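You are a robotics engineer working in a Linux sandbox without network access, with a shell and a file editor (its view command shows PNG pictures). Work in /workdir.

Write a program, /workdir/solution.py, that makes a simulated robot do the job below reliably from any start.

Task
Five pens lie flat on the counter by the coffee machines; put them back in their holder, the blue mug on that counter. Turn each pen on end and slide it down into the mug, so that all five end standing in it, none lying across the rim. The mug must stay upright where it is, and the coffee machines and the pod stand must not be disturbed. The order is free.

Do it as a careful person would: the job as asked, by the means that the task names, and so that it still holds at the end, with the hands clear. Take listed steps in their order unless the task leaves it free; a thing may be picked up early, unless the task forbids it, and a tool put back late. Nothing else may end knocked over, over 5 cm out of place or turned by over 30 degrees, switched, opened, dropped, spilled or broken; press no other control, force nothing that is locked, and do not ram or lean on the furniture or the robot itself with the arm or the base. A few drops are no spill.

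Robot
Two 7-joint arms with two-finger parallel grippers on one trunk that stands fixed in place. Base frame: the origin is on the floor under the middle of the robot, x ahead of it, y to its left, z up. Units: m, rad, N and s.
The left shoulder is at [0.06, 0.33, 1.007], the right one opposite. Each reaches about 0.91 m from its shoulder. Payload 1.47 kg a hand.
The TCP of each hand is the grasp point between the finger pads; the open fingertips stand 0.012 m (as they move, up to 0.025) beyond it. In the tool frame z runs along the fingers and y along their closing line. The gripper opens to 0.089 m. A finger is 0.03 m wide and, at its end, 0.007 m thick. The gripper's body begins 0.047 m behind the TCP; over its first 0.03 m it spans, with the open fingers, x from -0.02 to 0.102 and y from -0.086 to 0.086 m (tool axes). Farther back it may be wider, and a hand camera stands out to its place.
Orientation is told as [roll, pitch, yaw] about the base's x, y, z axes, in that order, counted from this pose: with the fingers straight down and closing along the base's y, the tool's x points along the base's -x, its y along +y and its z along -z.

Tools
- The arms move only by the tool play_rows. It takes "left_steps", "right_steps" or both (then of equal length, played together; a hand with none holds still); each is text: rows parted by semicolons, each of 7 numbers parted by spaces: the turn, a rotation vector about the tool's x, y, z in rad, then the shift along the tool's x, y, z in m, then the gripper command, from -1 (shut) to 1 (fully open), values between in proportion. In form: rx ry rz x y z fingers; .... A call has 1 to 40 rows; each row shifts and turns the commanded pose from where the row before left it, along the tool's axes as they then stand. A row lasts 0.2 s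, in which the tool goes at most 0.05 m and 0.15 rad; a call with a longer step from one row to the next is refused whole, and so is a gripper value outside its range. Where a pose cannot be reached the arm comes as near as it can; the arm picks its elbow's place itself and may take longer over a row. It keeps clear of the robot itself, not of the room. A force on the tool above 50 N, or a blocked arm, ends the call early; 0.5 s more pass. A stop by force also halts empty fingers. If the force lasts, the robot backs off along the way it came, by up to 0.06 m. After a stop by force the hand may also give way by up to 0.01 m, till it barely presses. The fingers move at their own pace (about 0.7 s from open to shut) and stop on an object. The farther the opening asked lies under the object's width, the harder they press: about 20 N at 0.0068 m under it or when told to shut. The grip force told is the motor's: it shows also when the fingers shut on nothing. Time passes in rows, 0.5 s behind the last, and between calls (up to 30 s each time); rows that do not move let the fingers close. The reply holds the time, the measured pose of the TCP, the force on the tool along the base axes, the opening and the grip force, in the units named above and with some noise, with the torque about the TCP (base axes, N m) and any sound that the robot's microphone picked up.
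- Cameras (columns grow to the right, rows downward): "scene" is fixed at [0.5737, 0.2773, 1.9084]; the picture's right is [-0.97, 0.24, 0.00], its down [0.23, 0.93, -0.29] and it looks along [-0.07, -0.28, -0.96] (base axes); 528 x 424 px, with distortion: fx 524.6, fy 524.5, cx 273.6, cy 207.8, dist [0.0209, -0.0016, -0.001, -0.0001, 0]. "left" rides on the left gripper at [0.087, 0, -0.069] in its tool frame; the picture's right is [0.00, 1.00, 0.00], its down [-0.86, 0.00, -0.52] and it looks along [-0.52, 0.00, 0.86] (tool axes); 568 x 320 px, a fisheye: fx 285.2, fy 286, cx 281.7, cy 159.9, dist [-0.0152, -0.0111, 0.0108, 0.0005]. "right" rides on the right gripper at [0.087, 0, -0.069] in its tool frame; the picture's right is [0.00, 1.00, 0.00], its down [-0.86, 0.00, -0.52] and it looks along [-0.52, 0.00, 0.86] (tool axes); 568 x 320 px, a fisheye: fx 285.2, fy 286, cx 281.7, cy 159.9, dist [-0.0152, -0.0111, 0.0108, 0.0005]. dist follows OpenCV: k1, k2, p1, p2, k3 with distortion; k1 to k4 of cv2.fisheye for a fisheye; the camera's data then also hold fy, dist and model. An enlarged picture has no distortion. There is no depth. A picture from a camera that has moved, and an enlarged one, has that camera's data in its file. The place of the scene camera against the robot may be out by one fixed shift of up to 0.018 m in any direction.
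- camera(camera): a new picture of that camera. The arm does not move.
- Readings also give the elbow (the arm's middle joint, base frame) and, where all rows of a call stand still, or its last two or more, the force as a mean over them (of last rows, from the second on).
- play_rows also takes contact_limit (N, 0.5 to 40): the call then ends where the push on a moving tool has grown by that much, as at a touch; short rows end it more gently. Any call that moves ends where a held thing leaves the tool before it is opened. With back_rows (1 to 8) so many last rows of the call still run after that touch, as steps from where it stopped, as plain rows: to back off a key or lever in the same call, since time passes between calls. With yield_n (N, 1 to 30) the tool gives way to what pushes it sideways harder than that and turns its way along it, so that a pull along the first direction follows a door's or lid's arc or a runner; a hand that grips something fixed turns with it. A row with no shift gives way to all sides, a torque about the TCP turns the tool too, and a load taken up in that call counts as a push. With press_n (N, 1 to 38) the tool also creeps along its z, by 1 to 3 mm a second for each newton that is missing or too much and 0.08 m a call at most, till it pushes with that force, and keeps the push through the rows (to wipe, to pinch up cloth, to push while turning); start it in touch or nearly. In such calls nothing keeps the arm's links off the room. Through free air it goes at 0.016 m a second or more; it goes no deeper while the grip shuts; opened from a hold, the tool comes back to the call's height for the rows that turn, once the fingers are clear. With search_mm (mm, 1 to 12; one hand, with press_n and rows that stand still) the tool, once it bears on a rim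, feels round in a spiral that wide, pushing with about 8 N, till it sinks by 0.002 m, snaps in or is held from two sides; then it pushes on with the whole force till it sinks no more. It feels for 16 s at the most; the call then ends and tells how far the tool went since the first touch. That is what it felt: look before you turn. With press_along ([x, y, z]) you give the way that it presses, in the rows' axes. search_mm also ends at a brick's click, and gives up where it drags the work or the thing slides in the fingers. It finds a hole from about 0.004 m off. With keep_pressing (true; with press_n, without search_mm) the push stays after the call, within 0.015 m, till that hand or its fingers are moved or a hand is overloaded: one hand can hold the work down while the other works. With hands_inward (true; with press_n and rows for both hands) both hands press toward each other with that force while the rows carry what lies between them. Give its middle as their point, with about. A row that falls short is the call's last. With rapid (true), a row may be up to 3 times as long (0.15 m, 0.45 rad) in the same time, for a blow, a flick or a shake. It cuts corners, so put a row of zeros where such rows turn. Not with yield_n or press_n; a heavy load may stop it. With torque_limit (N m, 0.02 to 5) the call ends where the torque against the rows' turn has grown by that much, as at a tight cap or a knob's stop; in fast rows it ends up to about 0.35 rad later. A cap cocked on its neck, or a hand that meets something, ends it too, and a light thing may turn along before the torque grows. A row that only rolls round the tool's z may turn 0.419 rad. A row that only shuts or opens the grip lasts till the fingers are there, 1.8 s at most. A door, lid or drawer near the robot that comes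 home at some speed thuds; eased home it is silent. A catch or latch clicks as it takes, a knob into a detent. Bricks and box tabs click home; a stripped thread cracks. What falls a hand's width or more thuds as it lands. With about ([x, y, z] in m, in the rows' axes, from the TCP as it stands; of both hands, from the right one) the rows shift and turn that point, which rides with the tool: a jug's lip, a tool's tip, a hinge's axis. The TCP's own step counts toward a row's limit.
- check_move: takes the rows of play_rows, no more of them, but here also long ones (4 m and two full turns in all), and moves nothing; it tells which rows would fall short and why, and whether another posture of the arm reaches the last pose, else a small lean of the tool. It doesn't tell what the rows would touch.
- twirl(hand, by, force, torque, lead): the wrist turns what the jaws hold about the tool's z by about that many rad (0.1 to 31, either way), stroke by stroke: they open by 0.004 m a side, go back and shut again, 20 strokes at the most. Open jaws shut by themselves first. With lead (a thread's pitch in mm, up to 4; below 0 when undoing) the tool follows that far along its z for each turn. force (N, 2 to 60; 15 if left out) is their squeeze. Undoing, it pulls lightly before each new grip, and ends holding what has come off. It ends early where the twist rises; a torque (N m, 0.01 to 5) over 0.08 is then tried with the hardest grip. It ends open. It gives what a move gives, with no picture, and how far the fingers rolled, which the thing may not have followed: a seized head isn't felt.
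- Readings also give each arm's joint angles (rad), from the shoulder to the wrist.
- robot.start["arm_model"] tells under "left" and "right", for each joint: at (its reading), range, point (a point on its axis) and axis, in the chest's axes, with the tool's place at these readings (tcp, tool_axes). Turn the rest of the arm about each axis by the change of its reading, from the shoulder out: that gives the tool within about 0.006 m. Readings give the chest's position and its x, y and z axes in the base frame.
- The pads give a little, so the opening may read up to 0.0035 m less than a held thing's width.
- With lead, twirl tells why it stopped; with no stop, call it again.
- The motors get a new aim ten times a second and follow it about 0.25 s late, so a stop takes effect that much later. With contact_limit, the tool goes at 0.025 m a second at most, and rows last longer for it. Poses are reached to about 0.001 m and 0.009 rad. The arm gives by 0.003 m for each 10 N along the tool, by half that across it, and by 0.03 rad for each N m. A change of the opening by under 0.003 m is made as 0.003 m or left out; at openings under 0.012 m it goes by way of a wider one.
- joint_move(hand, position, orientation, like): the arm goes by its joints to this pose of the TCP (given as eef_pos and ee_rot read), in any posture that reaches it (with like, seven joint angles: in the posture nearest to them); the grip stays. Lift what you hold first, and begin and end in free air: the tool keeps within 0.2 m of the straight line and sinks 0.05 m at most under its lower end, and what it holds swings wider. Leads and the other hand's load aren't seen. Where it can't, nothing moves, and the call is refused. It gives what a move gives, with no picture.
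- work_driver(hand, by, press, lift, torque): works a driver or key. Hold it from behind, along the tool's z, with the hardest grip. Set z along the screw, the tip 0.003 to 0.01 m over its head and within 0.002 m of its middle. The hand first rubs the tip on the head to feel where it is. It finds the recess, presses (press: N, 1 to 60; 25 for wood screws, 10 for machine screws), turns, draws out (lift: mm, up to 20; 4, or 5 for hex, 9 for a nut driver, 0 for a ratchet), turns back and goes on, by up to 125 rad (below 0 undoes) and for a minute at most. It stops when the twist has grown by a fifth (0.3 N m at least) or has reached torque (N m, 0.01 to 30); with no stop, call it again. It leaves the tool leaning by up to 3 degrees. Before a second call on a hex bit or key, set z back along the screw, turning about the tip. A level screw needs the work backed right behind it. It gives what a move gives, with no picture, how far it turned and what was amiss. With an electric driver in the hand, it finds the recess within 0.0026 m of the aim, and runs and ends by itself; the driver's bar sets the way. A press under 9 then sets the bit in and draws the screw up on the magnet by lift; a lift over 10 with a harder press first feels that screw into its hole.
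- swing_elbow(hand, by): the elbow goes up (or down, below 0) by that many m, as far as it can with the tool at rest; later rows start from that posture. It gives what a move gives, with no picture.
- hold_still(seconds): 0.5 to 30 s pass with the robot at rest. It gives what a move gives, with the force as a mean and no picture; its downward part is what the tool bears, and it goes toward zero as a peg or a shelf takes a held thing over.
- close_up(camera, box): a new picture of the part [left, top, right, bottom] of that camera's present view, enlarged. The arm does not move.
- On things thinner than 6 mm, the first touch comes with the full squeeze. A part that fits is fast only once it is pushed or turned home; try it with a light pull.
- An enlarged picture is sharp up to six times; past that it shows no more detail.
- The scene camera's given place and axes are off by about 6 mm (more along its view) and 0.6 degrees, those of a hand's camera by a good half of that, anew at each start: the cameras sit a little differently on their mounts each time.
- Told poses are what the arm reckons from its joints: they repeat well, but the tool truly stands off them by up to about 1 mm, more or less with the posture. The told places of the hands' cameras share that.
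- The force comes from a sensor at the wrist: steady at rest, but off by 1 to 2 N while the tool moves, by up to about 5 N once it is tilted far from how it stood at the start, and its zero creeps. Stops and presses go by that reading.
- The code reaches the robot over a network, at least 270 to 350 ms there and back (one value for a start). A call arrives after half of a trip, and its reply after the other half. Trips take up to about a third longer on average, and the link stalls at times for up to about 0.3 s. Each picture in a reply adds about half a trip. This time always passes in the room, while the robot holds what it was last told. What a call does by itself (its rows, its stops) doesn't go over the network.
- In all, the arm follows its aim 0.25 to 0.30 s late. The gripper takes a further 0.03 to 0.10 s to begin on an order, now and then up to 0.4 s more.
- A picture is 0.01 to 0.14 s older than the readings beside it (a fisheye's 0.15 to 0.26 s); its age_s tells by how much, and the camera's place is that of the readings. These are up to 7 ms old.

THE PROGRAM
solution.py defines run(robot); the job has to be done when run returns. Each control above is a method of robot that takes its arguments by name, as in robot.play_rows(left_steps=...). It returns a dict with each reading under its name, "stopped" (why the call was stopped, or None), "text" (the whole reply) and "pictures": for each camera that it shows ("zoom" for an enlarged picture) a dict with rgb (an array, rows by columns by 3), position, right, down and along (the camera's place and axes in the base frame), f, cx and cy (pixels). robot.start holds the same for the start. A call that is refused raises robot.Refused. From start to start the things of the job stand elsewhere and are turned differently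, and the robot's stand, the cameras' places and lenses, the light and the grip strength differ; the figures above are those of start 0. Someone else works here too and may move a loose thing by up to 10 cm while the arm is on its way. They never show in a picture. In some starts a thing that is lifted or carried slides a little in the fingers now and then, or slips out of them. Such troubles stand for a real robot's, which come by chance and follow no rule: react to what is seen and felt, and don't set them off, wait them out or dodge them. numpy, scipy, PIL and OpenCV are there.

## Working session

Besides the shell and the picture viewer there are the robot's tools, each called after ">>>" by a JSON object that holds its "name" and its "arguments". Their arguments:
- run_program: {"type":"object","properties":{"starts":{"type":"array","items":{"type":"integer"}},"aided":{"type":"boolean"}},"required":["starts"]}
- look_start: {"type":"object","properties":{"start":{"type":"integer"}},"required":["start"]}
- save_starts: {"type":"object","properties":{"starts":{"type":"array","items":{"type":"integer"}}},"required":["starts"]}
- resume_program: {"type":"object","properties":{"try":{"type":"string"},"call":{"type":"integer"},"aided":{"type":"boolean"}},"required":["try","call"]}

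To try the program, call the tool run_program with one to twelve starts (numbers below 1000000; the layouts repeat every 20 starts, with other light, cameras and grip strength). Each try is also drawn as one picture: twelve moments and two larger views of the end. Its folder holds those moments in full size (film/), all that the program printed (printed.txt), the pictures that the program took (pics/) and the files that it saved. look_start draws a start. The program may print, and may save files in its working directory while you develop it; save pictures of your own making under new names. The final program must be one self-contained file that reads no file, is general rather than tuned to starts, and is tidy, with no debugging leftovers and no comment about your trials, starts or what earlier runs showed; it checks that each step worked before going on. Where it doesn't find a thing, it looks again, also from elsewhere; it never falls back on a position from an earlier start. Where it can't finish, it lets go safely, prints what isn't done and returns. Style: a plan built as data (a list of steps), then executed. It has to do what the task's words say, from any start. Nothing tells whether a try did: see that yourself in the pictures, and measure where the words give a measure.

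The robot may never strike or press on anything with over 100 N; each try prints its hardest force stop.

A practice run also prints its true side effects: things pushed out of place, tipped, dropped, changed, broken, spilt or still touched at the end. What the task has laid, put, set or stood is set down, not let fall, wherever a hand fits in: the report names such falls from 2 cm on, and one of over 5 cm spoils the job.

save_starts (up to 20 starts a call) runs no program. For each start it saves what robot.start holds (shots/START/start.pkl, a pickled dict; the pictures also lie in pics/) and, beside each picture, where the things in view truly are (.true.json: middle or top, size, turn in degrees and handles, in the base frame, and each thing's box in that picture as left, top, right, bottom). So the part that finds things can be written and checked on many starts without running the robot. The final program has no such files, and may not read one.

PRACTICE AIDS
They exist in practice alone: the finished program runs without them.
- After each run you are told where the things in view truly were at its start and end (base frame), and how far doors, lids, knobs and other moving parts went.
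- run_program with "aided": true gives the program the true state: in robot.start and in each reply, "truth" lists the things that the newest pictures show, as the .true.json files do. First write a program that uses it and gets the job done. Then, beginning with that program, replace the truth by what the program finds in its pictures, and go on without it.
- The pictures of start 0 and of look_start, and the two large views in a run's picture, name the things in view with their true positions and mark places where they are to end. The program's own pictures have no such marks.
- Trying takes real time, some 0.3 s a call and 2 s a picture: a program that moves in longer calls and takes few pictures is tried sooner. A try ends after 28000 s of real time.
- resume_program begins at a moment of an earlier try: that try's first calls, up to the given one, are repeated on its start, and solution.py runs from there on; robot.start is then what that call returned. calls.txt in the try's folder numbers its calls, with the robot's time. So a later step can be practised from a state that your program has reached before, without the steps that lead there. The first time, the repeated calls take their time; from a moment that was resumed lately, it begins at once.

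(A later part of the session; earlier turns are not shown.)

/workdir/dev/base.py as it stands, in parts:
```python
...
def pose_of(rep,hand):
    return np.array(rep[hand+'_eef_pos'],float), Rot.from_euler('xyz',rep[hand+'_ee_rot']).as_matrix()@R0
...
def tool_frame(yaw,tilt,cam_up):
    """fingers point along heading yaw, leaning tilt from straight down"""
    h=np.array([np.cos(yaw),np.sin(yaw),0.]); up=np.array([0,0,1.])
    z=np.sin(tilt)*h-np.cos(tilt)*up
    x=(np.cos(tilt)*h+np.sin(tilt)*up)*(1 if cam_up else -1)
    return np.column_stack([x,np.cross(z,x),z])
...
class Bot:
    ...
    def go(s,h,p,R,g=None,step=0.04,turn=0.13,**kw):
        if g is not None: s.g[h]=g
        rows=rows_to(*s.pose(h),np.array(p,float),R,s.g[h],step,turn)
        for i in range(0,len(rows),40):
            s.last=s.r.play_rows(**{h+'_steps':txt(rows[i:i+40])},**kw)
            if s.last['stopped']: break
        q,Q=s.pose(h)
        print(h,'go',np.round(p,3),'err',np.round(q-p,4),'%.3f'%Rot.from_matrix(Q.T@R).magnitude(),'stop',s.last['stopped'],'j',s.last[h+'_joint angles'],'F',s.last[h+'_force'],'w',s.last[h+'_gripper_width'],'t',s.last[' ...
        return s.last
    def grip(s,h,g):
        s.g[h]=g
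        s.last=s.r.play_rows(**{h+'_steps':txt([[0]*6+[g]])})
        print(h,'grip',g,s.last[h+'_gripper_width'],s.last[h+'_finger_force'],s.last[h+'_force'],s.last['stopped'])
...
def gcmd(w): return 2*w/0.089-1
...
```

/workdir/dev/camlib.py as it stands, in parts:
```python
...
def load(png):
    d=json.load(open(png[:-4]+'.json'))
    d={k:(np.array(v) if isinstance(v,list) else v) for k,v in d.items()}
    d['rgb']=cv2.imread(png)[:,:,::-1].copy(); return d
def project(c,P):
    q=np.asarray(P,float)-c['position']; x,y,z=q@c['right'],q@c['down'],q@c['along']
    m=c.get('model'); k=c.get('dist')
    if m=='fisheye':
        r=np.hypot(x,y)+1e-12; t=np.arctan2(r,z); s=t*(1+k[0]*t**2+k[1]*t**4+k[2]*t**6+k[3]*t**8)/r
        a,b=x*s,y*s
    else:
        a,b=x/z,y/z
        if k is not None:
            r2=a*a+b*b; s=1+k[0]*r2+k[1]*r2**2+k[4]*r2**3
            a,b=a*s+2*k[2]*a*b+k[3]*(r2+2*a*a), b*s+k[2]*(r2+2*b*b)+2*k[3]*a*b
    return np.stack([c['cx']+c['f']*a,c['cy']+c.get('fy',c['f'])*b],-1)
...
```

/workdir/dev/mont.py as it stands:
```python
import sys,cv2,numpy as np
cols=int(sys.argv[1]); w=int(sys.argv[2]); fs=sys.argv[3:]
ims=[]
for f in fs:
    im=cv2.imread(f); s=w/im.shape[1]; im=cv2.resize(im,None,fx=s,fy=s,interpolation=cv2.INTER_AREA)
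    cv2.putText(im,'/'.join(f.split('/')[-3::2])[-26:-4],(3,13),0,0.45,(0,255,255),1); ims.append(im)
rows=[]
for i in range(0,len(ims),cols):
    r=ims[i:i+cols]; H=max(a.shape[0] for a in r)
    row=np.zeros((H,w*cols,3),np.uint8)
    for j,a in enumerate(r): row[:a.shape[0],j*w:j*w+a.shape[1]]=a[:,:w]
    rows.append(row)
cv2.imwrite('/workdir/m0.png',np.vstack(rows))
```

View /workdir/m0.png

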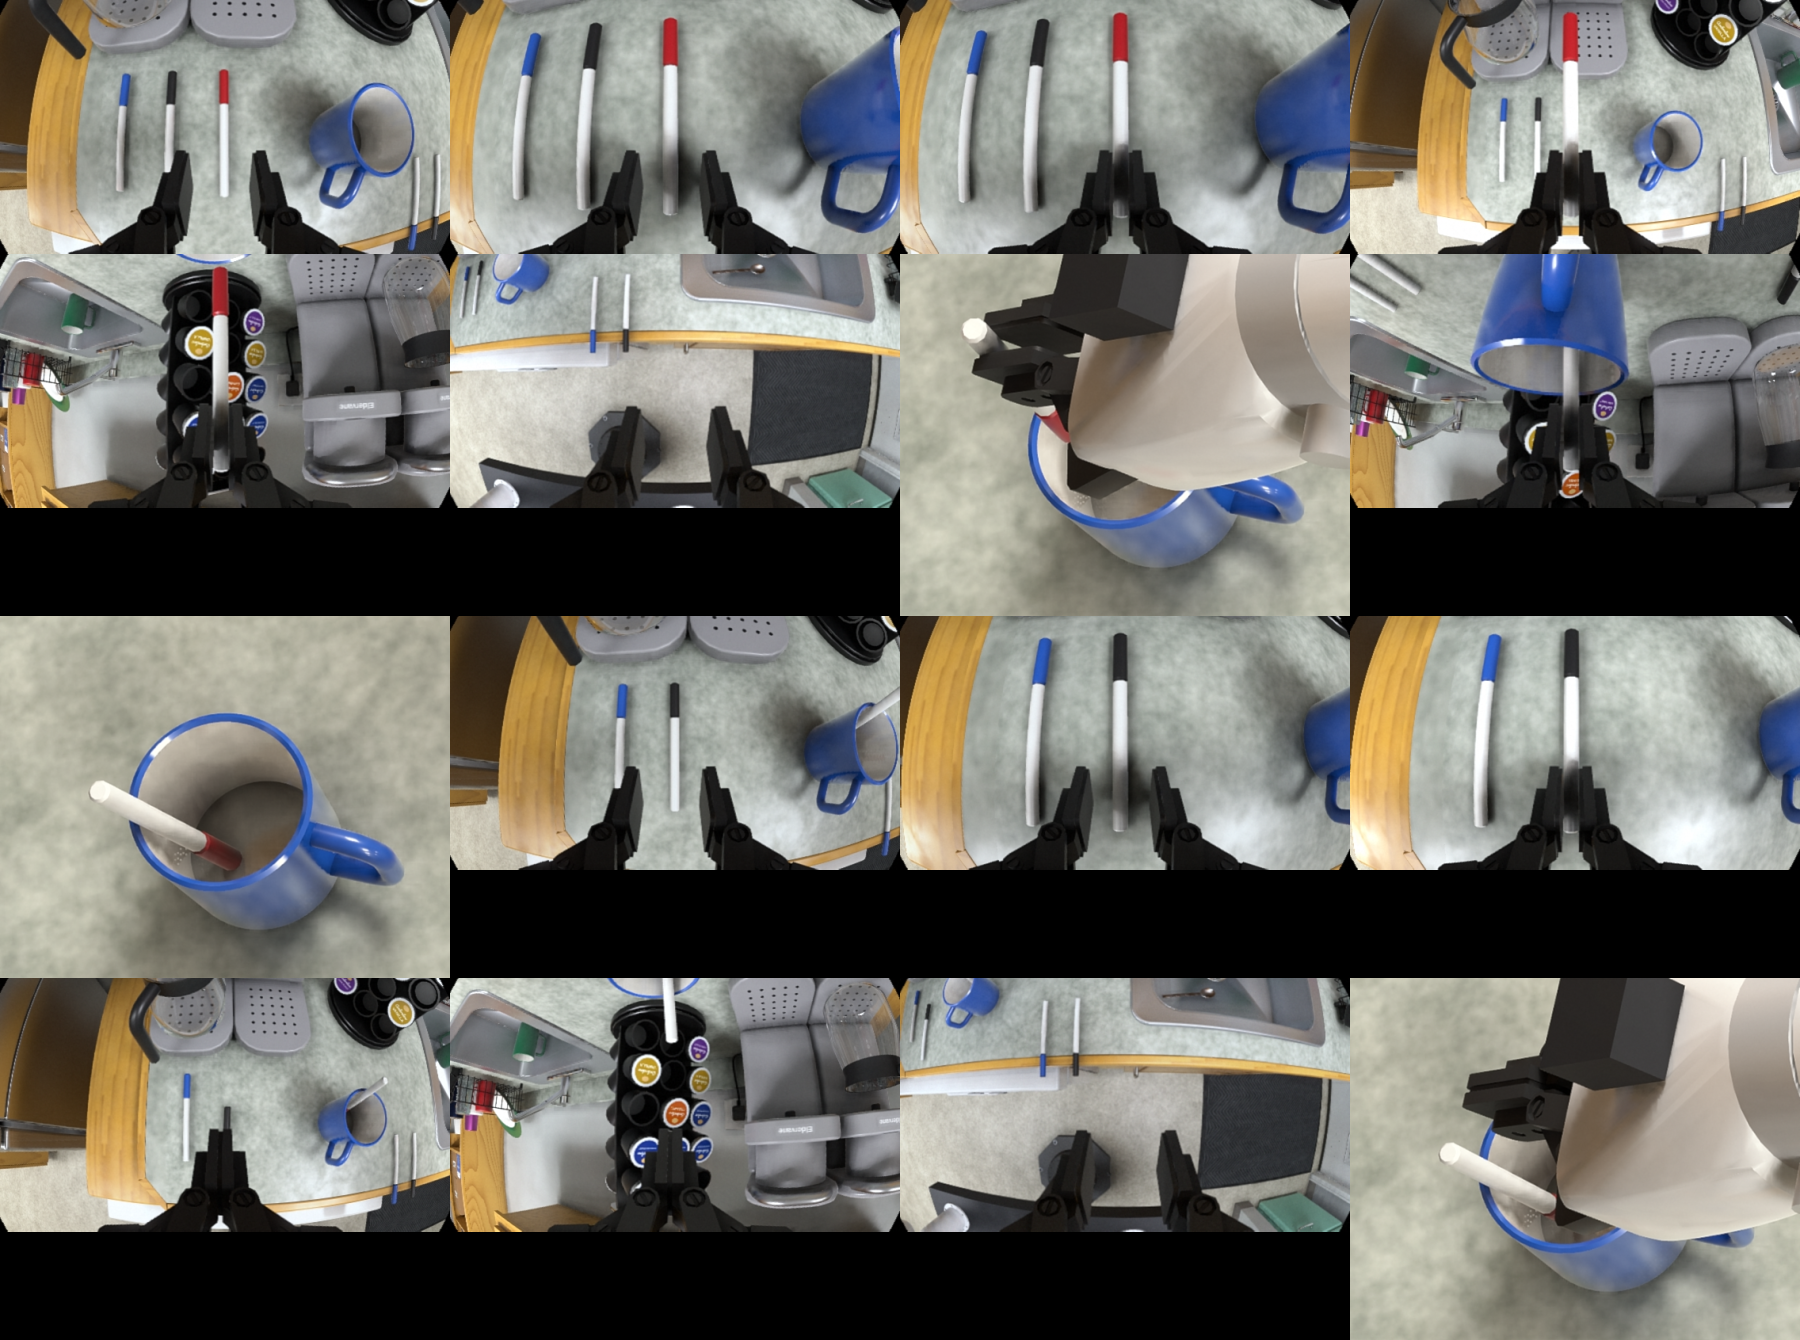

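```bash
cd /workdir && cat > dev/e4.py <<'E'
def run(robot):
    b=Bot(robot); D=np.radians
    # right camera looks along +y, level, from y=-0.13
    R=tool_frame(D(70),D(59),False)
    b.go('left',[0.45,0.22,1.15],tool_frame(D(-20),0,False))
    b.go('right',[0.42,-0.05,1.23],R)
    k=0
    for yaw in (-20,-110):
        b.go('left',[0.45,0.22,1.15],tool_frame(D(yaw),0,False))
        for w in (0.089,0.03,0.011):
            b.grip('left',gcmd(w))
            r=robot.close_up(camera='right',box=[140,20,424,300]); k+=1
            pickle.dump(r,open('g%d.pkl'%k,'wb'))
E
cat dev/base.py dev/e4.py > solution.py; python3 dev/mont.py 4 450 $(ls runs/005_start0/pics/*.png | tail -12)
```

```text
(no output)
```

>>> {"name": "run_program", "arguments": {"starts": [0], "aided": true}}

```text
start 0: the program ran to its end; ended at 24 s after 16 calls; force stops 0; side effects: none; picture: runs/006_start0/film.png
truly, at the start (base frame, m): blue pen middle [0.735, 0.24, 0.915], turned 90.0 degrees; blue mug middle [0.707, -0.005, 0.958], turned 150.0 degrees; black pen middle [0.735, 0.18, 0.915], turned 90.0 degrees; red pen middle [0.735, 0.12, 0.915], turned 90.0 degrees; blue pen middle [0.625, -0.158, 0.915], turned -90.0 degrees; black pen middle [0.625, -0.218, 0.915], turned -90.0 degrees; dishwasher start key middle [0.524, -0.006, 0.826], slid to -0.0 (shut 0.0, open 0.002)
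truly, at the end (base frame, m): blue pen middle [0.735, 0.24, 0.915], turned 90.0 degrees; blue mug middle [0.707, -0.005, 0.958], turned 150.0 degrees; black pen middle [0.735, 0.18, 0.915], turned 90.0 degrees; red pen middle [0.735, 0.12, 0.915], turned 90.0 degrees; blue pen middle [0.625, -0.158, 0.915], turned -90.0 degrees; black pen middle [0.625, -0.218, 0.915], turned -90.0 degrees; dishwasher cancel key middle [0.524, 0.064, 0.826], slid to -0.0 (shut 0.0, open 0.002); dishwasher start key middle [0.524, -0.006, 0.826], slid to -0.0 (shut 0.0, open 0.002)
truly, parts that move: dishwasher start key slides from 0 (shut) to 2 (open) mm: -0 at the start, -0 to -0 on the way, -0 at the end; dishwasher cancel key slides from 0 (shut) to 2 (open) mm: -0 at the start, -0 to -0 on the way, -0 at the end
left go [0.45 0.22 1.15] err [ 0.0004  0.0004 -0.0001] 0.006 stop None j [1.08, -0.278, -0.66, 1.731, -0.168, 1.632, -3.056] F [-0.1, 0.1, -0.3] w 0.0887 t 2.1 []
right go [ 0.42 -0.05  1.23] err [-0.0001  0.0001 -0.0005] 0.004 stop None j [1.97, -1.278, -0.829, 2.215, -0.925, 0.892, -3.061] F [-0.1, 0.1, 0.1] w 0.0887 t 5.8 []
left go [0.45 0.22 1.15] err [-0.0004 -0.0001 -0.0001] 0.005 stop None j [1.077, -0.281, -0.654, 1.735, -0.168, 1.63, -3.053] F [0.0, 0.2, -0.4] w 0.0887 t 6.9 []
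left grip 1.0 0.0887 0.2 [-0.1, 0.1, -0.3] None
left grip -0.3258426966292135 0.0299 0.1 [-0.1, -0.1, -0.6] None
left grip -0.752808988764045 0.0107 0.0 [0.0, 0.1, -0.3] None
left go [0.45 0.22 1.15] err [-0.0002  0.0011  0.0006] 0.613 stop None j [2.794, -1.484, -0.421, 1.56, -1.386, 2.719, -3.061] F [0.0, 0.0, -0.3] w 0.0107 t 16.2 []
left grip 1.0 0.0887 0.1 [0.3, -0.2, -0.2] None
left grip -0.3258426966292135 0.0296 0.1 [-0.1, 0.0, -0.4] None
left grip -0.752808988764045 0.0107 0.0 [0.0, -0.2, -0.1] None
```

View /workdir/m0.png

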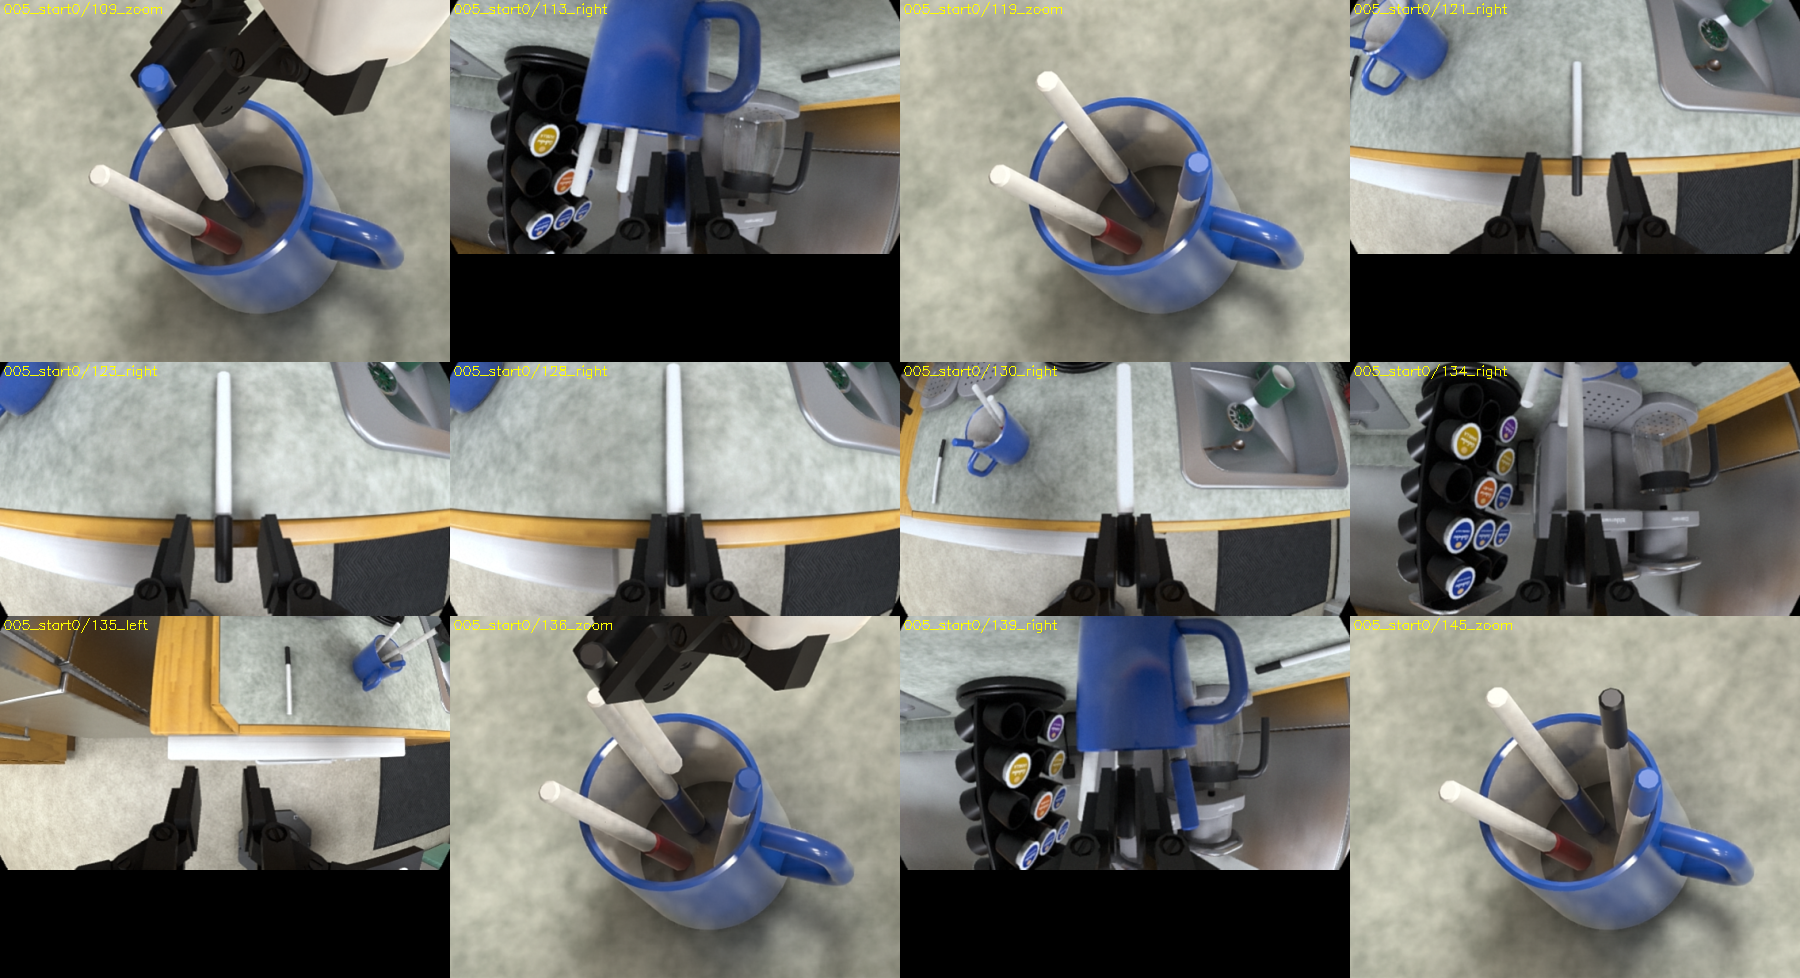

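```bash
cd /workdir && python3 - <<'E'
import sys; sys.path.insert(0,'dev')
from camlib import *; from base import *
out=[]
for k,plane in ((1,'xz'),(3,'xz'),(4,'yz'),(5,'yz'),(6,'yz')):
    r=pickle.load(open(f'runs/006_start0/g{k}.pkl','rb')); c=r['pictures']['zoom']; p,R=pose_of(r,'left')
    print(np.round(R.T@(c['position']-p),3))
    A,Z=np.meshgrid(np.arange(-0.12,0.12,0.0005),np.arange(-0.25,0.04,0.0005))
    P=np.stack([A,0*A,Z] if plane=='xz' else [0*A,A,Z],-1)@R.T+p
    uv=project(c,P).astype(np.float32); im=cv2.remap(c['rgb'],uv[...,0],uv[...,1],cv2.INTER_LINEAR)
    im=(255*(im/255.)**0.6).astype(np.uint8)
    for a in np.arange(-0.12,0.121,0.02):
        x=int(round((a+0.12)/0.0005)); cv2.line(im,(x,0),(x,580),(0,255,0) if abs(a)>1e-6 else (255,0,0),1); cv2.putText(im,'%d'%round(a*1000),(x-8,575),0,0.35,(255,0,0))
    for z in np.arange(-0.24,0.041,0.02):
        y=int(round((z+0.25)/0.0005)); cv2.line(im,(0,y),(480,y),(0,255,0) if abs(z)>1e-6 else (255,0,0),1); cv2.putText(im,'%d'%round(z*1000),(0,y-2),0,0.35,(255,0,0))
    out.append(im)
out.insert(2,np.zeros_like(out[0]))
cv2.imwrite('m0.png',np.vstack([np.hstack(out[:3]),np.hstack(out[3:])])[:,:,::-1])
E
```

```text
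Traceback (most recent call last):
  File "<stdin>", line 5, in <module>
  File "/workdir/dev/base.py", line 5, in pose_of
    return np.array(rep[hand+'_eef_pos'],float), Rot.from_euler('xyz',rep[hand+'_ee_rot']).as_matrix()@R0
                    ~~~^^^^^^^^^^^^^^^^^
KeyError: 'left_eef_pos'
```

View /workdir/m0.png

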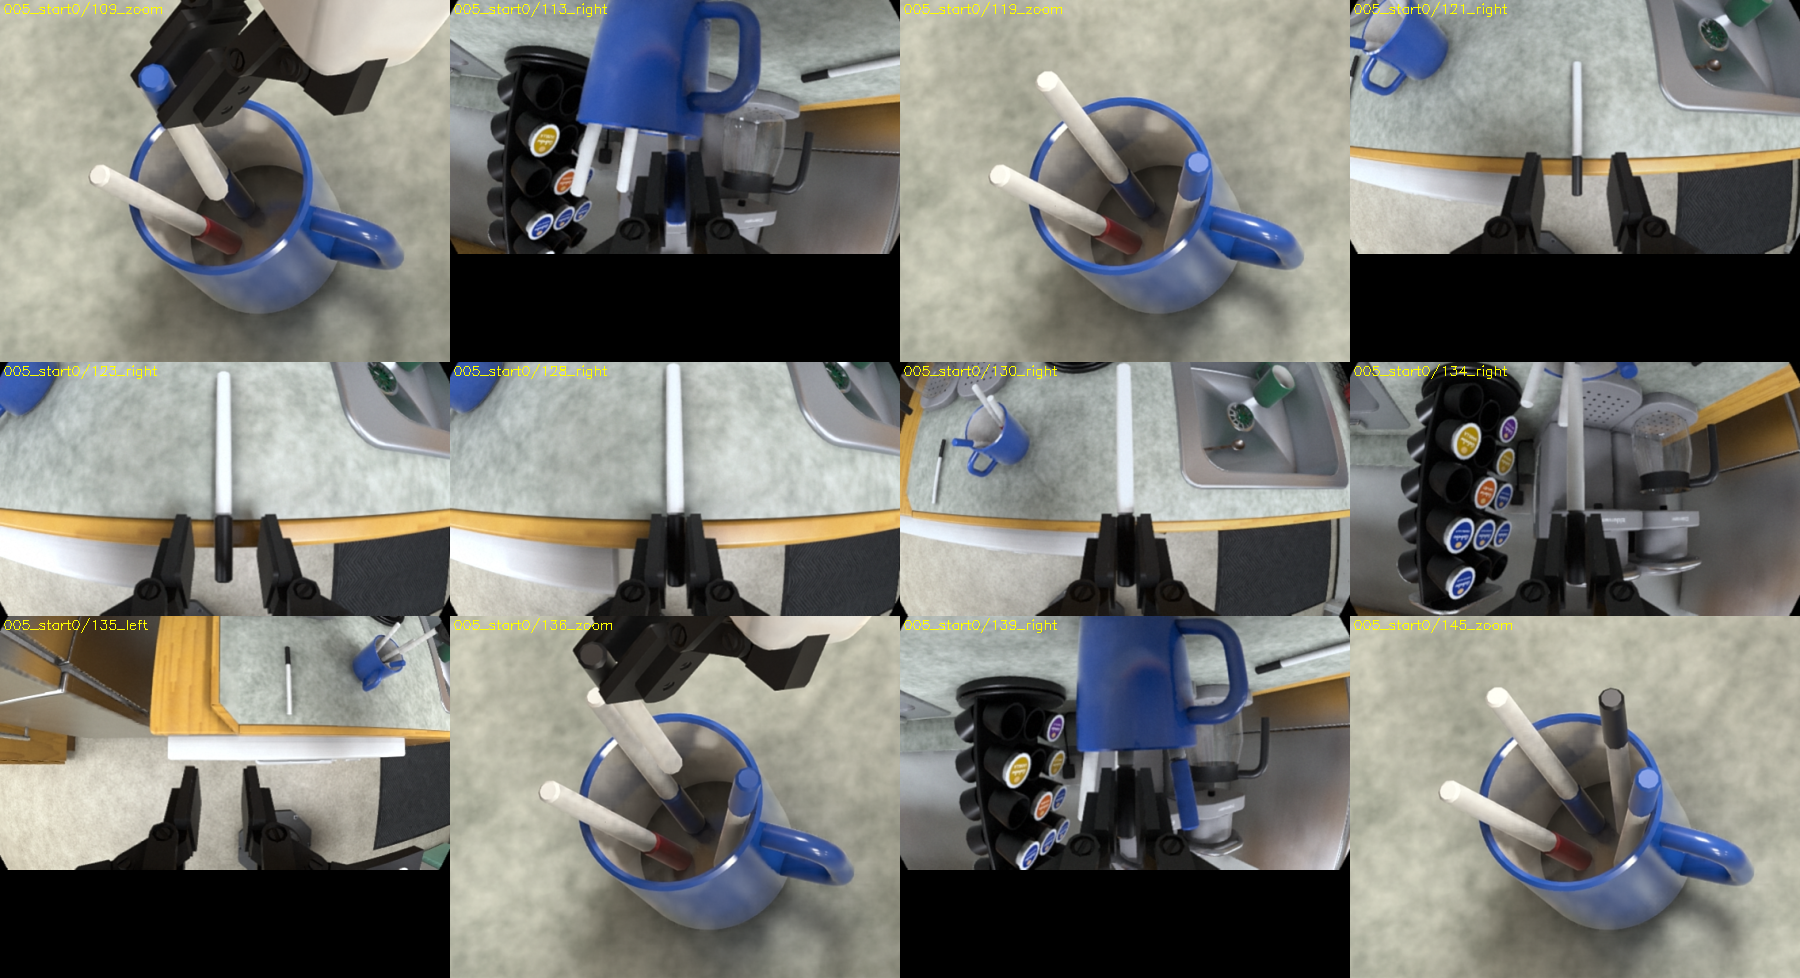

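```bash
cd /workdir && python3 - <<'E'
import sys; sys.path.insert(0,'dev')
from camlib import *; from base import *
out=[]
for k,plane in ((1,'xz'),(3,'xz'),(4,'yz'),(5,'yz'),(6,'yz')):
    r=pickle.load(open(f'runs/006_start0/g{k}.pkl','rb')); c=r['pictures']['zoom']; p=np.array([0.45,0.2205,1.15]); R=tool_frame(np.radians(-20 if k<4 else -110+35.1),0,False)
    print(np.round(R.T@(c['position']-p),3))
    A,Z=np.meshgrid(np.arange(-0.12,0.12,0.0005),np.arange(-0.25,0.04,0.0005))
    P=np.stack([A,0*A,Z] if plane=='xz' else [0*A,A,Z],-1)@R.T+p
    uv=project(c,P).astype(np.float32); im=cv2.remap(c['rgb'],uv[...,0],uv[...,1],cv2.INTER_LINEAR)
    im=(255*(im/255.)**0.6).astype(np.uint8)
    for a in np.arange(-0.12,0.121,0.02):
        x=int(round((a+0.12)/0.0005)); cv2.line(im,(x,0),(x,580),(0,255,0) if abs(a)>1e-6 else (255,0,0),1); cv2.putText(im,'%d'%round(a*1000),(x-8,575),0,0.35,(255,0,0))
    for z in np.arange(-0.24,0.041,0.02):
        y=int(round((z+0.25)/0.0005)); cv2.line(im,(0,y),(480,y),(0,255,0) if abs(z)>1e-6 else (255,0,0),1); cv2.putText(im,'%d'%round(z*1000),(0,y-2),0,0.35,(255,0,0))
    out.append(im)
out.insert(2,np.zeros_like(out[0]))
cv2.imwrite('m0.png',np.vstack([np.hstack(out[:3]),np.hstack(out[3:])])[:,:,::-1])
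E
```

```text
[-0.065 -0.369 -0.041]
[-0.065 -0.369 -0.041]
[-0.339 -0.159 -0.041]
[-0.339 -0.159 -0.041]
[-0.339 -0.159 -0.041]
```

View /workdir/m0.png

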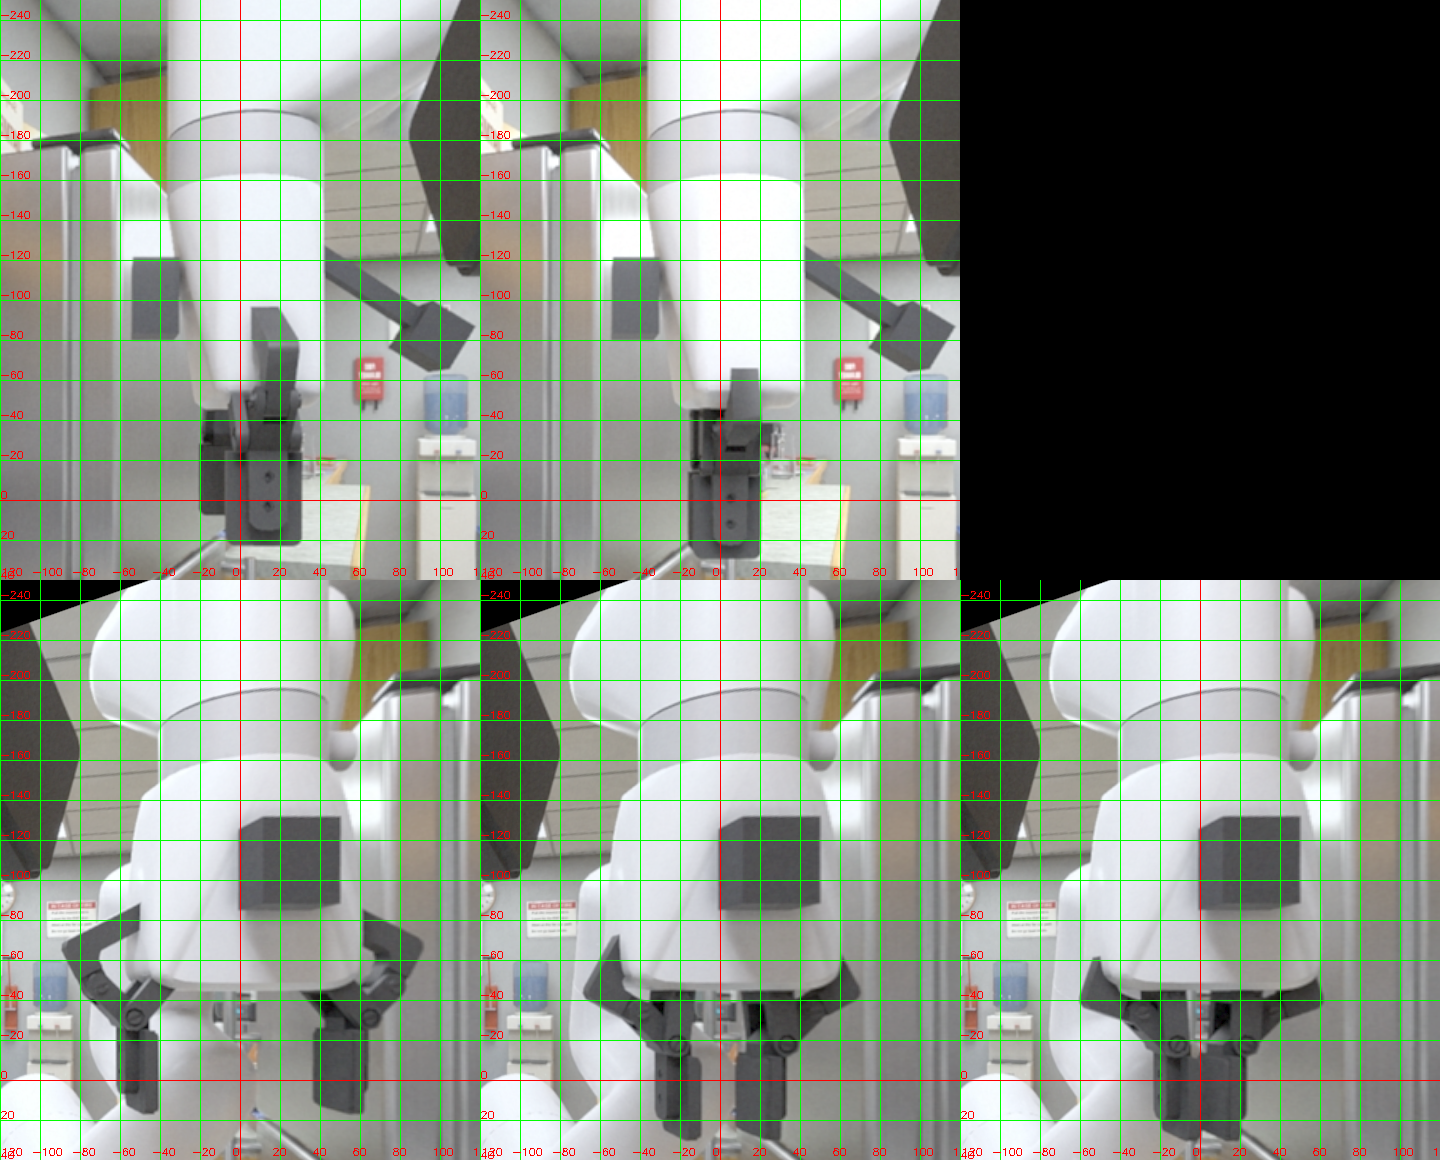

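```bash
cd /workdir && cat > dev/p1_head.py <<'E'
"""Stand the five pens that lie on the counter in the blue mug.

Each pen is pinched near one end with the hand leaning along it, so that half a
roll of the wrist turns it on end. It is lowered till it touches the mug's floor
and leant outward against the rim, which keeps the middle free for the next one.
"""
import itertools
import re
from dataclasses import dataclass, field, replace
from typing import NamedTuple

import cv2
import numpy as np
from scipy import ndimage
from scipy.spatial.transform import Rotation

# Sizes in metres; heights are in the base frame.
COUNTER_Z = 0.91
PEN_COUNT, PEN_LENGTH, CAP_LENGTH, PEN_RADIUS = 5, 0.14, 0.04, 0.0055
PEN_Z = COUNTER_Z + PEN_RADIUS
MUG_RADIUS, MUG_BORE, HANDLE_REACH = 0.039, 0.035, 0.078
RIM_Z, MUG_FLOOR_Z = COUNTER_Z + 0.095, COUNTER_Z + 0.0055
FOOT_RING = 0.013               # how far from the mug's middle a pen's foot is set
OVER_PENS_Z = MUG_FLOOR_Z + PEN_LENGTH + 0.012

# What stands behind the pens, as boxes from the counter's front left corner.
FIXTURES = [
    ((0.255, -0.29, 0.000), (0.55, 0.00, 0.035)),       # drip trays
    ((0.275, -0.29, 0.200), (0.55, 0.00, 0.340)),       # brewer heads
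    ((0.380, -0.29, 0.000), (0.55, 0.00, 0.200)),       # brewer backs
    ((0.260, -0.14, 0.030), (0.40, 0.00, 0.190)),       # carafe
    ((0.210, -0.045, 0.04), (0.27, 0.00, 0.180)),       # carafe handle
    ((0.305, -0.51, 0.000), (0.52, -0.29, 0.350)),      # pod stand
    ((-0.02, 0.200, 0.000), (0.55, 0.22, 0.500)),       # side of the fridge
]
FREE_DEPTH, FREE_WIDTH = 0.25, 0.60     # the bare counter between that corner and the sink

SIDE = {"left": 1, "right": -1}
FULL_OPENING, PICK_OPENING, RELEASE_OPENING, SHUT = 0.089, 0.028, 0.021, 0.0
FINGER_CORNER = np.array([-0.015, 0.0, 0.0246])     # lowest point of a leaning hand, tool axes
ARM_REACH, WRIST_LENGTH, WRIST_OFFSET = 0.64, 0.247, 0.076
UP = np.array([0.0, 0.0, 1.0])
deg = np.radians


class Setback(Exception):
    """A step did not work out; the plan is made anew from a fresh look."""


# ---------------------------------------------------------------- geometry

class Pose(NamedTuple):
    pos: np.ndarray
    rot: np.ndarray

    def to_base(self, points):
        return np.asarray(points) @ self.rot.T + self.pos

    def to_tool(self, points):
        return (np.asarray(points) - self.pos) @ self.rot

    def shifted(self, by):
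        return Pose(self.pos + by, self.rot)

    def at_height(self, z):
        return self.shifted((z - self.pos[2]) * UP)

    def turned(self, rotvec, about):
        turn = Rotation.from_rotvec(rotvec).as_matrix()
        return Pose(about + turn @ (self.pos - about), turn @ self.rot)

    def rolled(self, angle):
        return self.turned(angle * self.rot[:, 2], self.pos)


def unit(vector):
    return vector / np.linalg.norm(vector, axis=-1, keepdims=True)


def level(angle):
    """Level unit vectors with the given headings."""
    return np.stack([np.cos(angle), np.sin(angle), np.zeros_like(angle)], axis=-1)


def heading_of(vector):
    return np.arctan2(vector[..., 1], vector[..., 0])


def wrap(angle):
    return (angle + np.pi) % (2 * np.pi) - np.pi


def with_z(point, z):
    return np.array([point[0], point[1], z])


def leaning_hand(heading, lean):
    """Tool axes with the fingers leaning from straight down toward a heading, camera on top."""
    along = np.sin(lean) * level(heading) - np.cos(lean) * UP
    across = np.cos(lean) * level(heading) + np.sin(lean) * UP
    return np.column_stack([across, np.cross(along, across), along])


def interpolate(path, shift, turn):
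    """The poses along a path, after its first, at most a shift and a turn apart."""
    poses = []
    for a, b in zip(path, path[1:]):
        rotvec = Rotation.from_matrix(a.rot.T @ b.rot).as_rotvec()
        count = int(np.ceil(max(np.linalg.norm(b.pos - a.pos) / shift, np.linalg.norm(rotvec) / turn, 1)))
        poses += [Pose(a.pos + t * (b.pos - a.pos), a.rot @ Rotation.from_rotvec(t * rotvec).as_matrix())
                  for t in np.arange(1, count + 1) / count]
    return poses


def segment_distance(points, a, b):
    t = np.clip((points - a) @ (b - a) / ((b - a) @ (b - a)), 0, 1)
    return np.linalg.norm(points - a - t[..., None] * (b - a), axis=-1)


def pen_gap(pen, other):
    """The air between two pens, each given by its two ends."""
    return segment_distance(np.linspace(*pen, 30), *other).min() - 2 * PEN_RADIUS


E
cat > dev/p3_room.py <<'E'
# ---------------------------------------------------------------- clearance

def hand_boxes(opening):
    """The hand as boxes (middles, half sizes) in the tool's axes."""
    half = opening / 2
    spans = np.array([
        [(-0.015, half, -0.020), (0.015, half + 0.013, 0.025)],                 # fingers
        [(-0.015, -half - 0.013, -0.020), (0.015, -half, 0.025)],
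        [(-0.015, -half - 0.032, -0.035), (0.015, half + 0.032, -0.014)],       # links
        [(-0.012, -half - 0.056, -0.070), (0.012, half + 0.056, -0.030)],       # knuckles
        [(-0.022, -0.057, -0.090), (0.037, 0.057, -0.046)],                     # body
        [(-0.038, -0.057, -0.160), (0.040, 0.057, -0.090)],
        [(-0.056, -0.021, -0.122), (-0.030, 0.021, -0.078)],
        [(0.035, -0.020, -0.125), (0.117, 0.020, -0.060)],                      # camera
        [(-0.050, -0.050, -0.300), (0.050, 0.050, -0.160)],                     # wrist
    ])
    return spans.mean(axis=1), (spans[:, 1] - spans[:, 0]) / 2


def box_surface(low, high, spacing):
    axes = [np.linspace(a, b, int((b - a) / spacing) + 2) for a, b in zip(low, high)]
    points = np.stack(np.meshgrid(*axes), axis=-1).reshape(-1, 3)
    return points[(np.isclose(points, low) | np.isclose(points, high)).any(axis=1)]


def balls(points, radius):
    return np.column_stack([points, np.full(len(points), radius)])


def pen_balls(pens):
    return np.vstack([np.empty((0, 4))] + [balls(np.linspace(*pen, 20), PEN_RADIUS) for pen in pens])


def mug_balls(mug):
    ring = mug.middle + 0.037 * level(deg(np.arange(0, 360, 10)))
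    wall = np.vstack([ring + z * UP for z in np.linspace(COUNTER_Z + 0.005, RIM_Z - 0.002, 8)])
    return np.vstack([balls(wall, 0.002), balls(handle_line(mug.middle, mug.handle), 0.008)])


def fixture_balls(corner):
    return balls(np.vstack([box_surface(corner + low, corner + high, 0.025) for low, high in FIXTURES]), 0.008)


def clearance(path, opening, obstacles, held=None):
    """The least gap along a path between obstacle balls and the hand, with the pen it may hold."""
    middles, halves = hand_boxes(opening)
    least = 0.05
    for pose in [path[0]] + interpolate(path, 0.015, 0.15):
        points = pose.to_tool(obstacles[:, :3])
        near = (np.abs(points - (0.03, 0, -0.08)) < (0.17, 0.13, 0.27)).all(axis=1)
        if near.any():
            points, radii = points[near], obstacles[near, 3]
            outside = np.maximum(np.abs(points[:, None] - middles) - halves, 0)
            least = min(least, (np.linalg.norm(outside, axis=2).min(axis=1) - radii).min())
            if held is not None:
                least = min(least, (segment_distance(points, *held) - radii).min() - PEN_RADIUS)
        if least < 0:
            break
    return least


def shoulder(hand):
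    return np.array([0.06, 0.33 * SIDE[hand], 1.007])


def within_reach(hand, pose):
    """A quick test of the distance from shoulder to wrist, ahead of asking the robot."""
    along = pose.rot[:, 2]
    wrist = pose.pos - WRIST_LENGTH * along - shoulder(hand)
    beside = np.linalg.norm(wrist - (wrist @ along) * along)
    return np.hypot(wrist @ along, beside - WRIST_OFFSET) < ARM_REACH


# ---------------------------------------------------------------- the arms

class Arm:
    """One arm and its gripper, moved along paths of poses."""

    LEVEL = np.diag([-1.0, 1.0, -1.0])      # the tool's axes at roll, pitch and yaw zero

    def __init__(self, robot, hand):
        self.robot, self.hand, self.side = robot, hand, SIDE[hand]
        self.opening = FULL_OPENING
        self.read(robot.start)

    def read(self, reply):
        turn = Rotation.from_euler("xyz", reply[self.hand + "_ee_rot"]).as_matrix()
        self.pose = Pose(np.array(reply[self.hand + "_eef_pos"]), turn @ self.LEVEL)
        self.width = reply[self.hand + "_gripper_width"]
        self.joints = np.array(reply[self.hand + "_joint angles"])
        self.stopped = reply["stopped"]

    def steps(self, poses):
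        rows = [[*Rotation.from_matrix(a.rot.T @ b.rot).as_rotvec(), *a.to_tool(b.pos),
                 2 * self.opening / FULL_OPENING - 1] for a, b in zip(poses, poses[1:])]
        return {self.hand + "_steps": "; ".join(" ".join(f"{v:.5f}" for v in row) for row in rows)}

    def can_follow(self, path):
        """Whether the robot says that the arm gets along this path from where it is."""
        try:
            text = self.robot.check_move(**self.steps([self.pose, *path]))["text"]
        except self.robot.Refused:
            return False
        LOG("check", self.hand, text)
        return "fall short" not in text

    def play(self, path, speed=0.15, **options):
        """Follow a path, perhaps only till something stops the arm; tell whether it got through."""
        poses = [self.pose] + interpolate([self.pose, *path], 0.2 * speed, min(0.14, speed))
        for first in range(0, len(poses) - 1, 40):
            self.read(self.robot.play_rows(**self.steps(poses[first:first + 41]), **options))
            LOG("play", self.hand, self.pose.pos, self.joints, self.width, self.stopped)
            if self.stopped:
                return False
        return True

    def move(self, path, speed=0.15):
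        """Follow a path through free air to its end."""
        if not self.play(path, speed):
            raise Setback(f"the {self.hand} arm was {self.stopped}")
        if not self.is_at(path[-1]):
            raise Setback(f"the {self.hand} arm fell short")

    def feel(self, path, force, speed=0.025):
        """Follow a path slowly; tell whether a touch ended it."""
        return not self.play(path, speed, contact_limit=force)

    def is_at(self, pose):
        turn = Rotation.from_matrix(self.pose.rot.T @ pose.rot).magnitude()
        return np.linalg.norm(self.pose.pos - pose.pos) < 0.005 and turn < 0.04

    def grip(self, opening):
        self.opening = opening
        self.read(self.robot.play_rows(**self.steps([self.pose, self.pose])))

    def holds_pen(self):
        return self.opening == SHUT and 0.006 < self.width < 0.015

    def swing_to(self, pose):
        """Go to a pose in free air by the joints, ending with the elbow up and the wrist unwound."""
        try:
            self.read(self.robot.joint_move(
                hand=self.hand, position=pose.pos.tolist(), like=[0.1, -0.3, 0.1, 2.0, -0.3, 0.6, 0.4],
                orientation=Rotation.from_matrix(pose.rot @ self.LEVEL).as_euler("xyz").tolist()))
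        except self.robot.Refused as refusal:
            raise Setback(f"the {self.hand} arm can't swing back: {refusal}")
        LOG("swing", self.hand, self.pose.pos, self.joints, self.stopped)
        if not self.is_at(pose):
            raise Setback(f"the {self.hand} arm did not swing all the way")


E
cat > dev/e5.py <<'E'
import pickle
class Mug(NamedTuple):
    middle: np.ndarray
    handle: float
def handle_line(middle, angle):
    profile=np.array([(0.045,0.079),(0.055,0.079),(0.065,0.077),(0.072,0.07),(0.073,0.06),(0.073,0.05),(0.072,0.04),(0.065,0.031),(0.055,0.029),(0.045,0.029)])
    return middle+profile[:,:1]*level(angle)+(COUNTER_Z+profile[:,1:])*UP
def LOG(*a):
    print(*[np.round(x,3) if isinstance(x,np.ndarray) else (x[:110] if isinstance(x,str) else x) for x in a])
def run(robot):
    arms={h:Arm(robot,h) for h in SIDE}; data=[]
    def snap(cam,tag,**extra):
        r=robot.camera(camera=cam); data.append(dict(tag=tag,cam=cam,pic=r['pictures'][cam],truth=r['truth'],poses={h:tuple(a.pose) for h,a in arms.items()},**extra)); return r['truth']
    def parse(T):
        m=[o for o in T if 'blue mug' in o['name']]
        mug=Mug(with_z(np.array(m[0]['centre'])-0.0195*level(deg(m[0]['yaw'])),0),deg(m[0]['yaw'])) if m else None
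        return mug,[o for o in T if o['name'].endswith('pen')]
    def brief(T): return [(o['name'][:3],*o['centre'],o['yaw'],o['tilt']) for o in T if o['name'].endswith('pen') or 'blue mug' in o['name']]
    def survey(h): return Pose(np.array([0.55,0.22*SIDE[h],1.17]),leaning_hand(-SIDE[h]*deg(10),deg(45)))
    def watch(h,mug):
        hd=-SIDE[h]*deg(55); return Pose(mug.middle-0.29*level(hd)+1.15*UP,leaning_hand(hd,deg(80)))
    mug,pens=parse(robot.start['truth']); corner=with_z([o for o in pens if 'red' in o['name']][0]['centre'],COUNTER_Z)+(-0.16,0.19,0)
    print('T0',brief(robot.start['truth']))
    for h,a in arms.items(): a.swing_to(survey(h)); a.grip(PICK_OPENING)
    k=0; standing=[]
    for attempt in range(8):
      try:
        T=snap('scene','survey'); print('SURVEY',brief(T)); mug,pens=parse(T)
        if attempt==0:
            for h in SIDE: snap(h,'survey')
        lying=[o for o in pens if abs(o['centre'][2]-0.915)<0.003]
        k=sum(o['centre'][2]>0.96 for o in pens)
        ends=lambda o: np.array([np.array(o['centre'])+s*0.07*level(deg(o['yaw']-90)) for s in (1,-1)])
        best=None
        for o in lying:
            obst=np.vstack([mug_balls(mug),fixture_balls(corner),pen_balls(standing+[ends(q) for q in lying if q is not o])])
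            e=ends(o)
            for h,(a,b),lean in itertools.product(SIDE,(e,e[::-1]),(45,40,35,50)):
                hd=heading_of(b-a); R=leaning_hand(hd,deg(lean)); g=Pose(with_z(a+0.018*unit(b-a),COUNTER_Z)-R@FINGER_CORNER,R)
                rad=heading_of(g.pos-shoulder(h)); cost=abs(wrap(hd-rad))+abs(lean-45)*0.02+(0.6 if h=='right' else 0)
                if abs(wrap(hd-rad))>1.7 or (best and cost>best[0]) or not within_reach(h,g.at_height(1.1)): continue
                if clearance([g.at_height(1.1),g],PICK_OPENING,obst)>0.006: best=(cost,h,g,o,a,b,lean)
        if not best: print('NO GRASP',len(lying)); break
        _,h,g,o,ea,eb,lean=best; arm=arms[h]; other=arms['left' if h=='right' else 'right']
        if not other.is_at(watch(other.hand,mug)): other.move([watch(other.hand,mug)])
        arm.can_follow([g.at_height(1.1),g])
        arm.move([g.at_height(1.1)])
        def still(T): 
            m,ps=parse(T); return any(np.allclose(q['centre'],o['centre'],atol=0.003) for q in ps) and (m is None or np.allclose(m.middle,mug.middle,atol=0.003))
        T=snap(h,'hover')
        if not still(T): print('MOVED hover',brief(T)); raise Setback('moved')
        arm.move([g.shifted(0.012*UP)],0.08); T=snap(h,'low')
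        if not still(T): print('MOVED low',brief(T)); raise Setback('moved')
        arm.feel([g.shifted(-0.004*UP)],3,0.012); arm.move([arm.pose.shifted(0.0008*UP)]); arm.grip(SHUT)
        P=arm.pose; held=P.to_tool([with_z(ea,PEN_Z),with_z(eb,PEN_Z)]); held[:,1]=0
        def inhand(tag):
            T=snap(h,tag,held=held); mid=arm.pose.to_base(held.mean(0)); ps=parse(T)[1]
            q=min(ps,key=lambda q:np.linalg.norm(q['centre']-mid)) if ps else None
            print('INHAND',tag,np.round(arm.pose.rot.T@(q['centre']-mid),4) if q else None,q and q['tilt'],q and q['yaw'],arm.width); return T
        inhand('gripped')
        if not arm.holds_pen(): raise Setback('empty')
        R=leaning_hand(heading_of(mug.middle-shoulder(h))+arm.side*deg(15),deg(lean))
        spot=np.array([corner[0]+0.11,mug.middle[1]+arm.side*0.17,1.2])
        low=Pose(with_z(spot-(0.04,0,0),P.pos[2]+0.03),P.rot)
        turn=Pose(spot,R)
        arm.move([P.shifted(0.03*UP),Pose(with_z([max(P.pos[0],corner[0]+0.06),P.pos[1]],P.pos[2]+0.03),P.rot) if h=='right' else P.shifted(0.05*UP)],0.08)
        arm.move([arm.pose.at_height(1.12),turn],0.12); inhand('lifted')
        arm.move([turn.rolled(arm.side*np.pi/2),turn.rolled(arm.side*np.pi)])
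        axis=arm.pose.rot@unit(held[1]-held[0]); fix=np.cross(axis,-UP)
        R=arm.pose.turned(unit(fix)*np.arccos(-axis[2]),arm.pose.pos).rot
        u=level(deg([0,72,-72,144,-144][k])); foot=mug.middle+FOOT_RING*u
        over=Pose(with_z(foot,OVER_PENS_Z)-R@held[1],R)
        arm.move([over],0.1); inhand('over'); T=snap(other.hand,'watch',held=held,holder=h)
        m,_=parse(T)
        if np.linalg.norm(m.middle-mug.middle)>0.003:
            print('MOVED mug over',brief(T)); mug=m; foot=mug.middle+FOOT_RING*u; over=Pose(with_z(foot,OVER_PENS_Z)-R@held[1],R); arm.move([over],0.1)
        arm.feel([over.shifted((RIM_Z-0.02-OVER_PENS_Z)*UP)],2.5); inhand('entered')
        if not arm.holds_pen(): raise Setback('lost')
        arm.feel([over.shifted((MUG_FLOOR_Z-0.008-OVER_PENS_Z)*UP)],2.5); f=arm.pose.to_base(held[1]); print('FOOT',f)
        if arm.holds_pen():
            arm.play([arm.pose.turned(deg(7)*np.cross(UP,u),f).shifted(0.0005*UP)],0.05); standing.append(arm.pose.to_base(held))
        arm.grip(RELEASE_OPENING)
        arm.move([arm.pose.shifted(0.05*UP-0.015*arm.pose.rot[:,2]),arm.pose.shifted(0.1*UP-0.08*arm.pose.rot[:,2])],0.08)
        arm.opening=PICK_OPENING
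        back=Pose(survey(h).pos,arm.pose.rot); arm.move([back]); arm.swing_to(survey(h)); snap(h,'after'); snap(other.hand,'after')
      except Setback as e:
        print('SETBACK',e,'pen',k)
        arm.opening=PICK_OPENING; arm.play([arm.pose.at_height(max(1.17,arm.pose.pos[2])),Pose(survey(h).pos,arm.pose.rot)]); arm.swing_to(survey(h)); snap(h,'after')
    for d in data: d['pic']['rgb']=cv2.imencode('.png',d['pic']['rgb'])[1]
    pickle.dump(data,open('data.pkl','wb'))
E
cat dev/p1_head.py dev/p3_room.py dev/e5.py > solution.py
```

```text
(no output)
```

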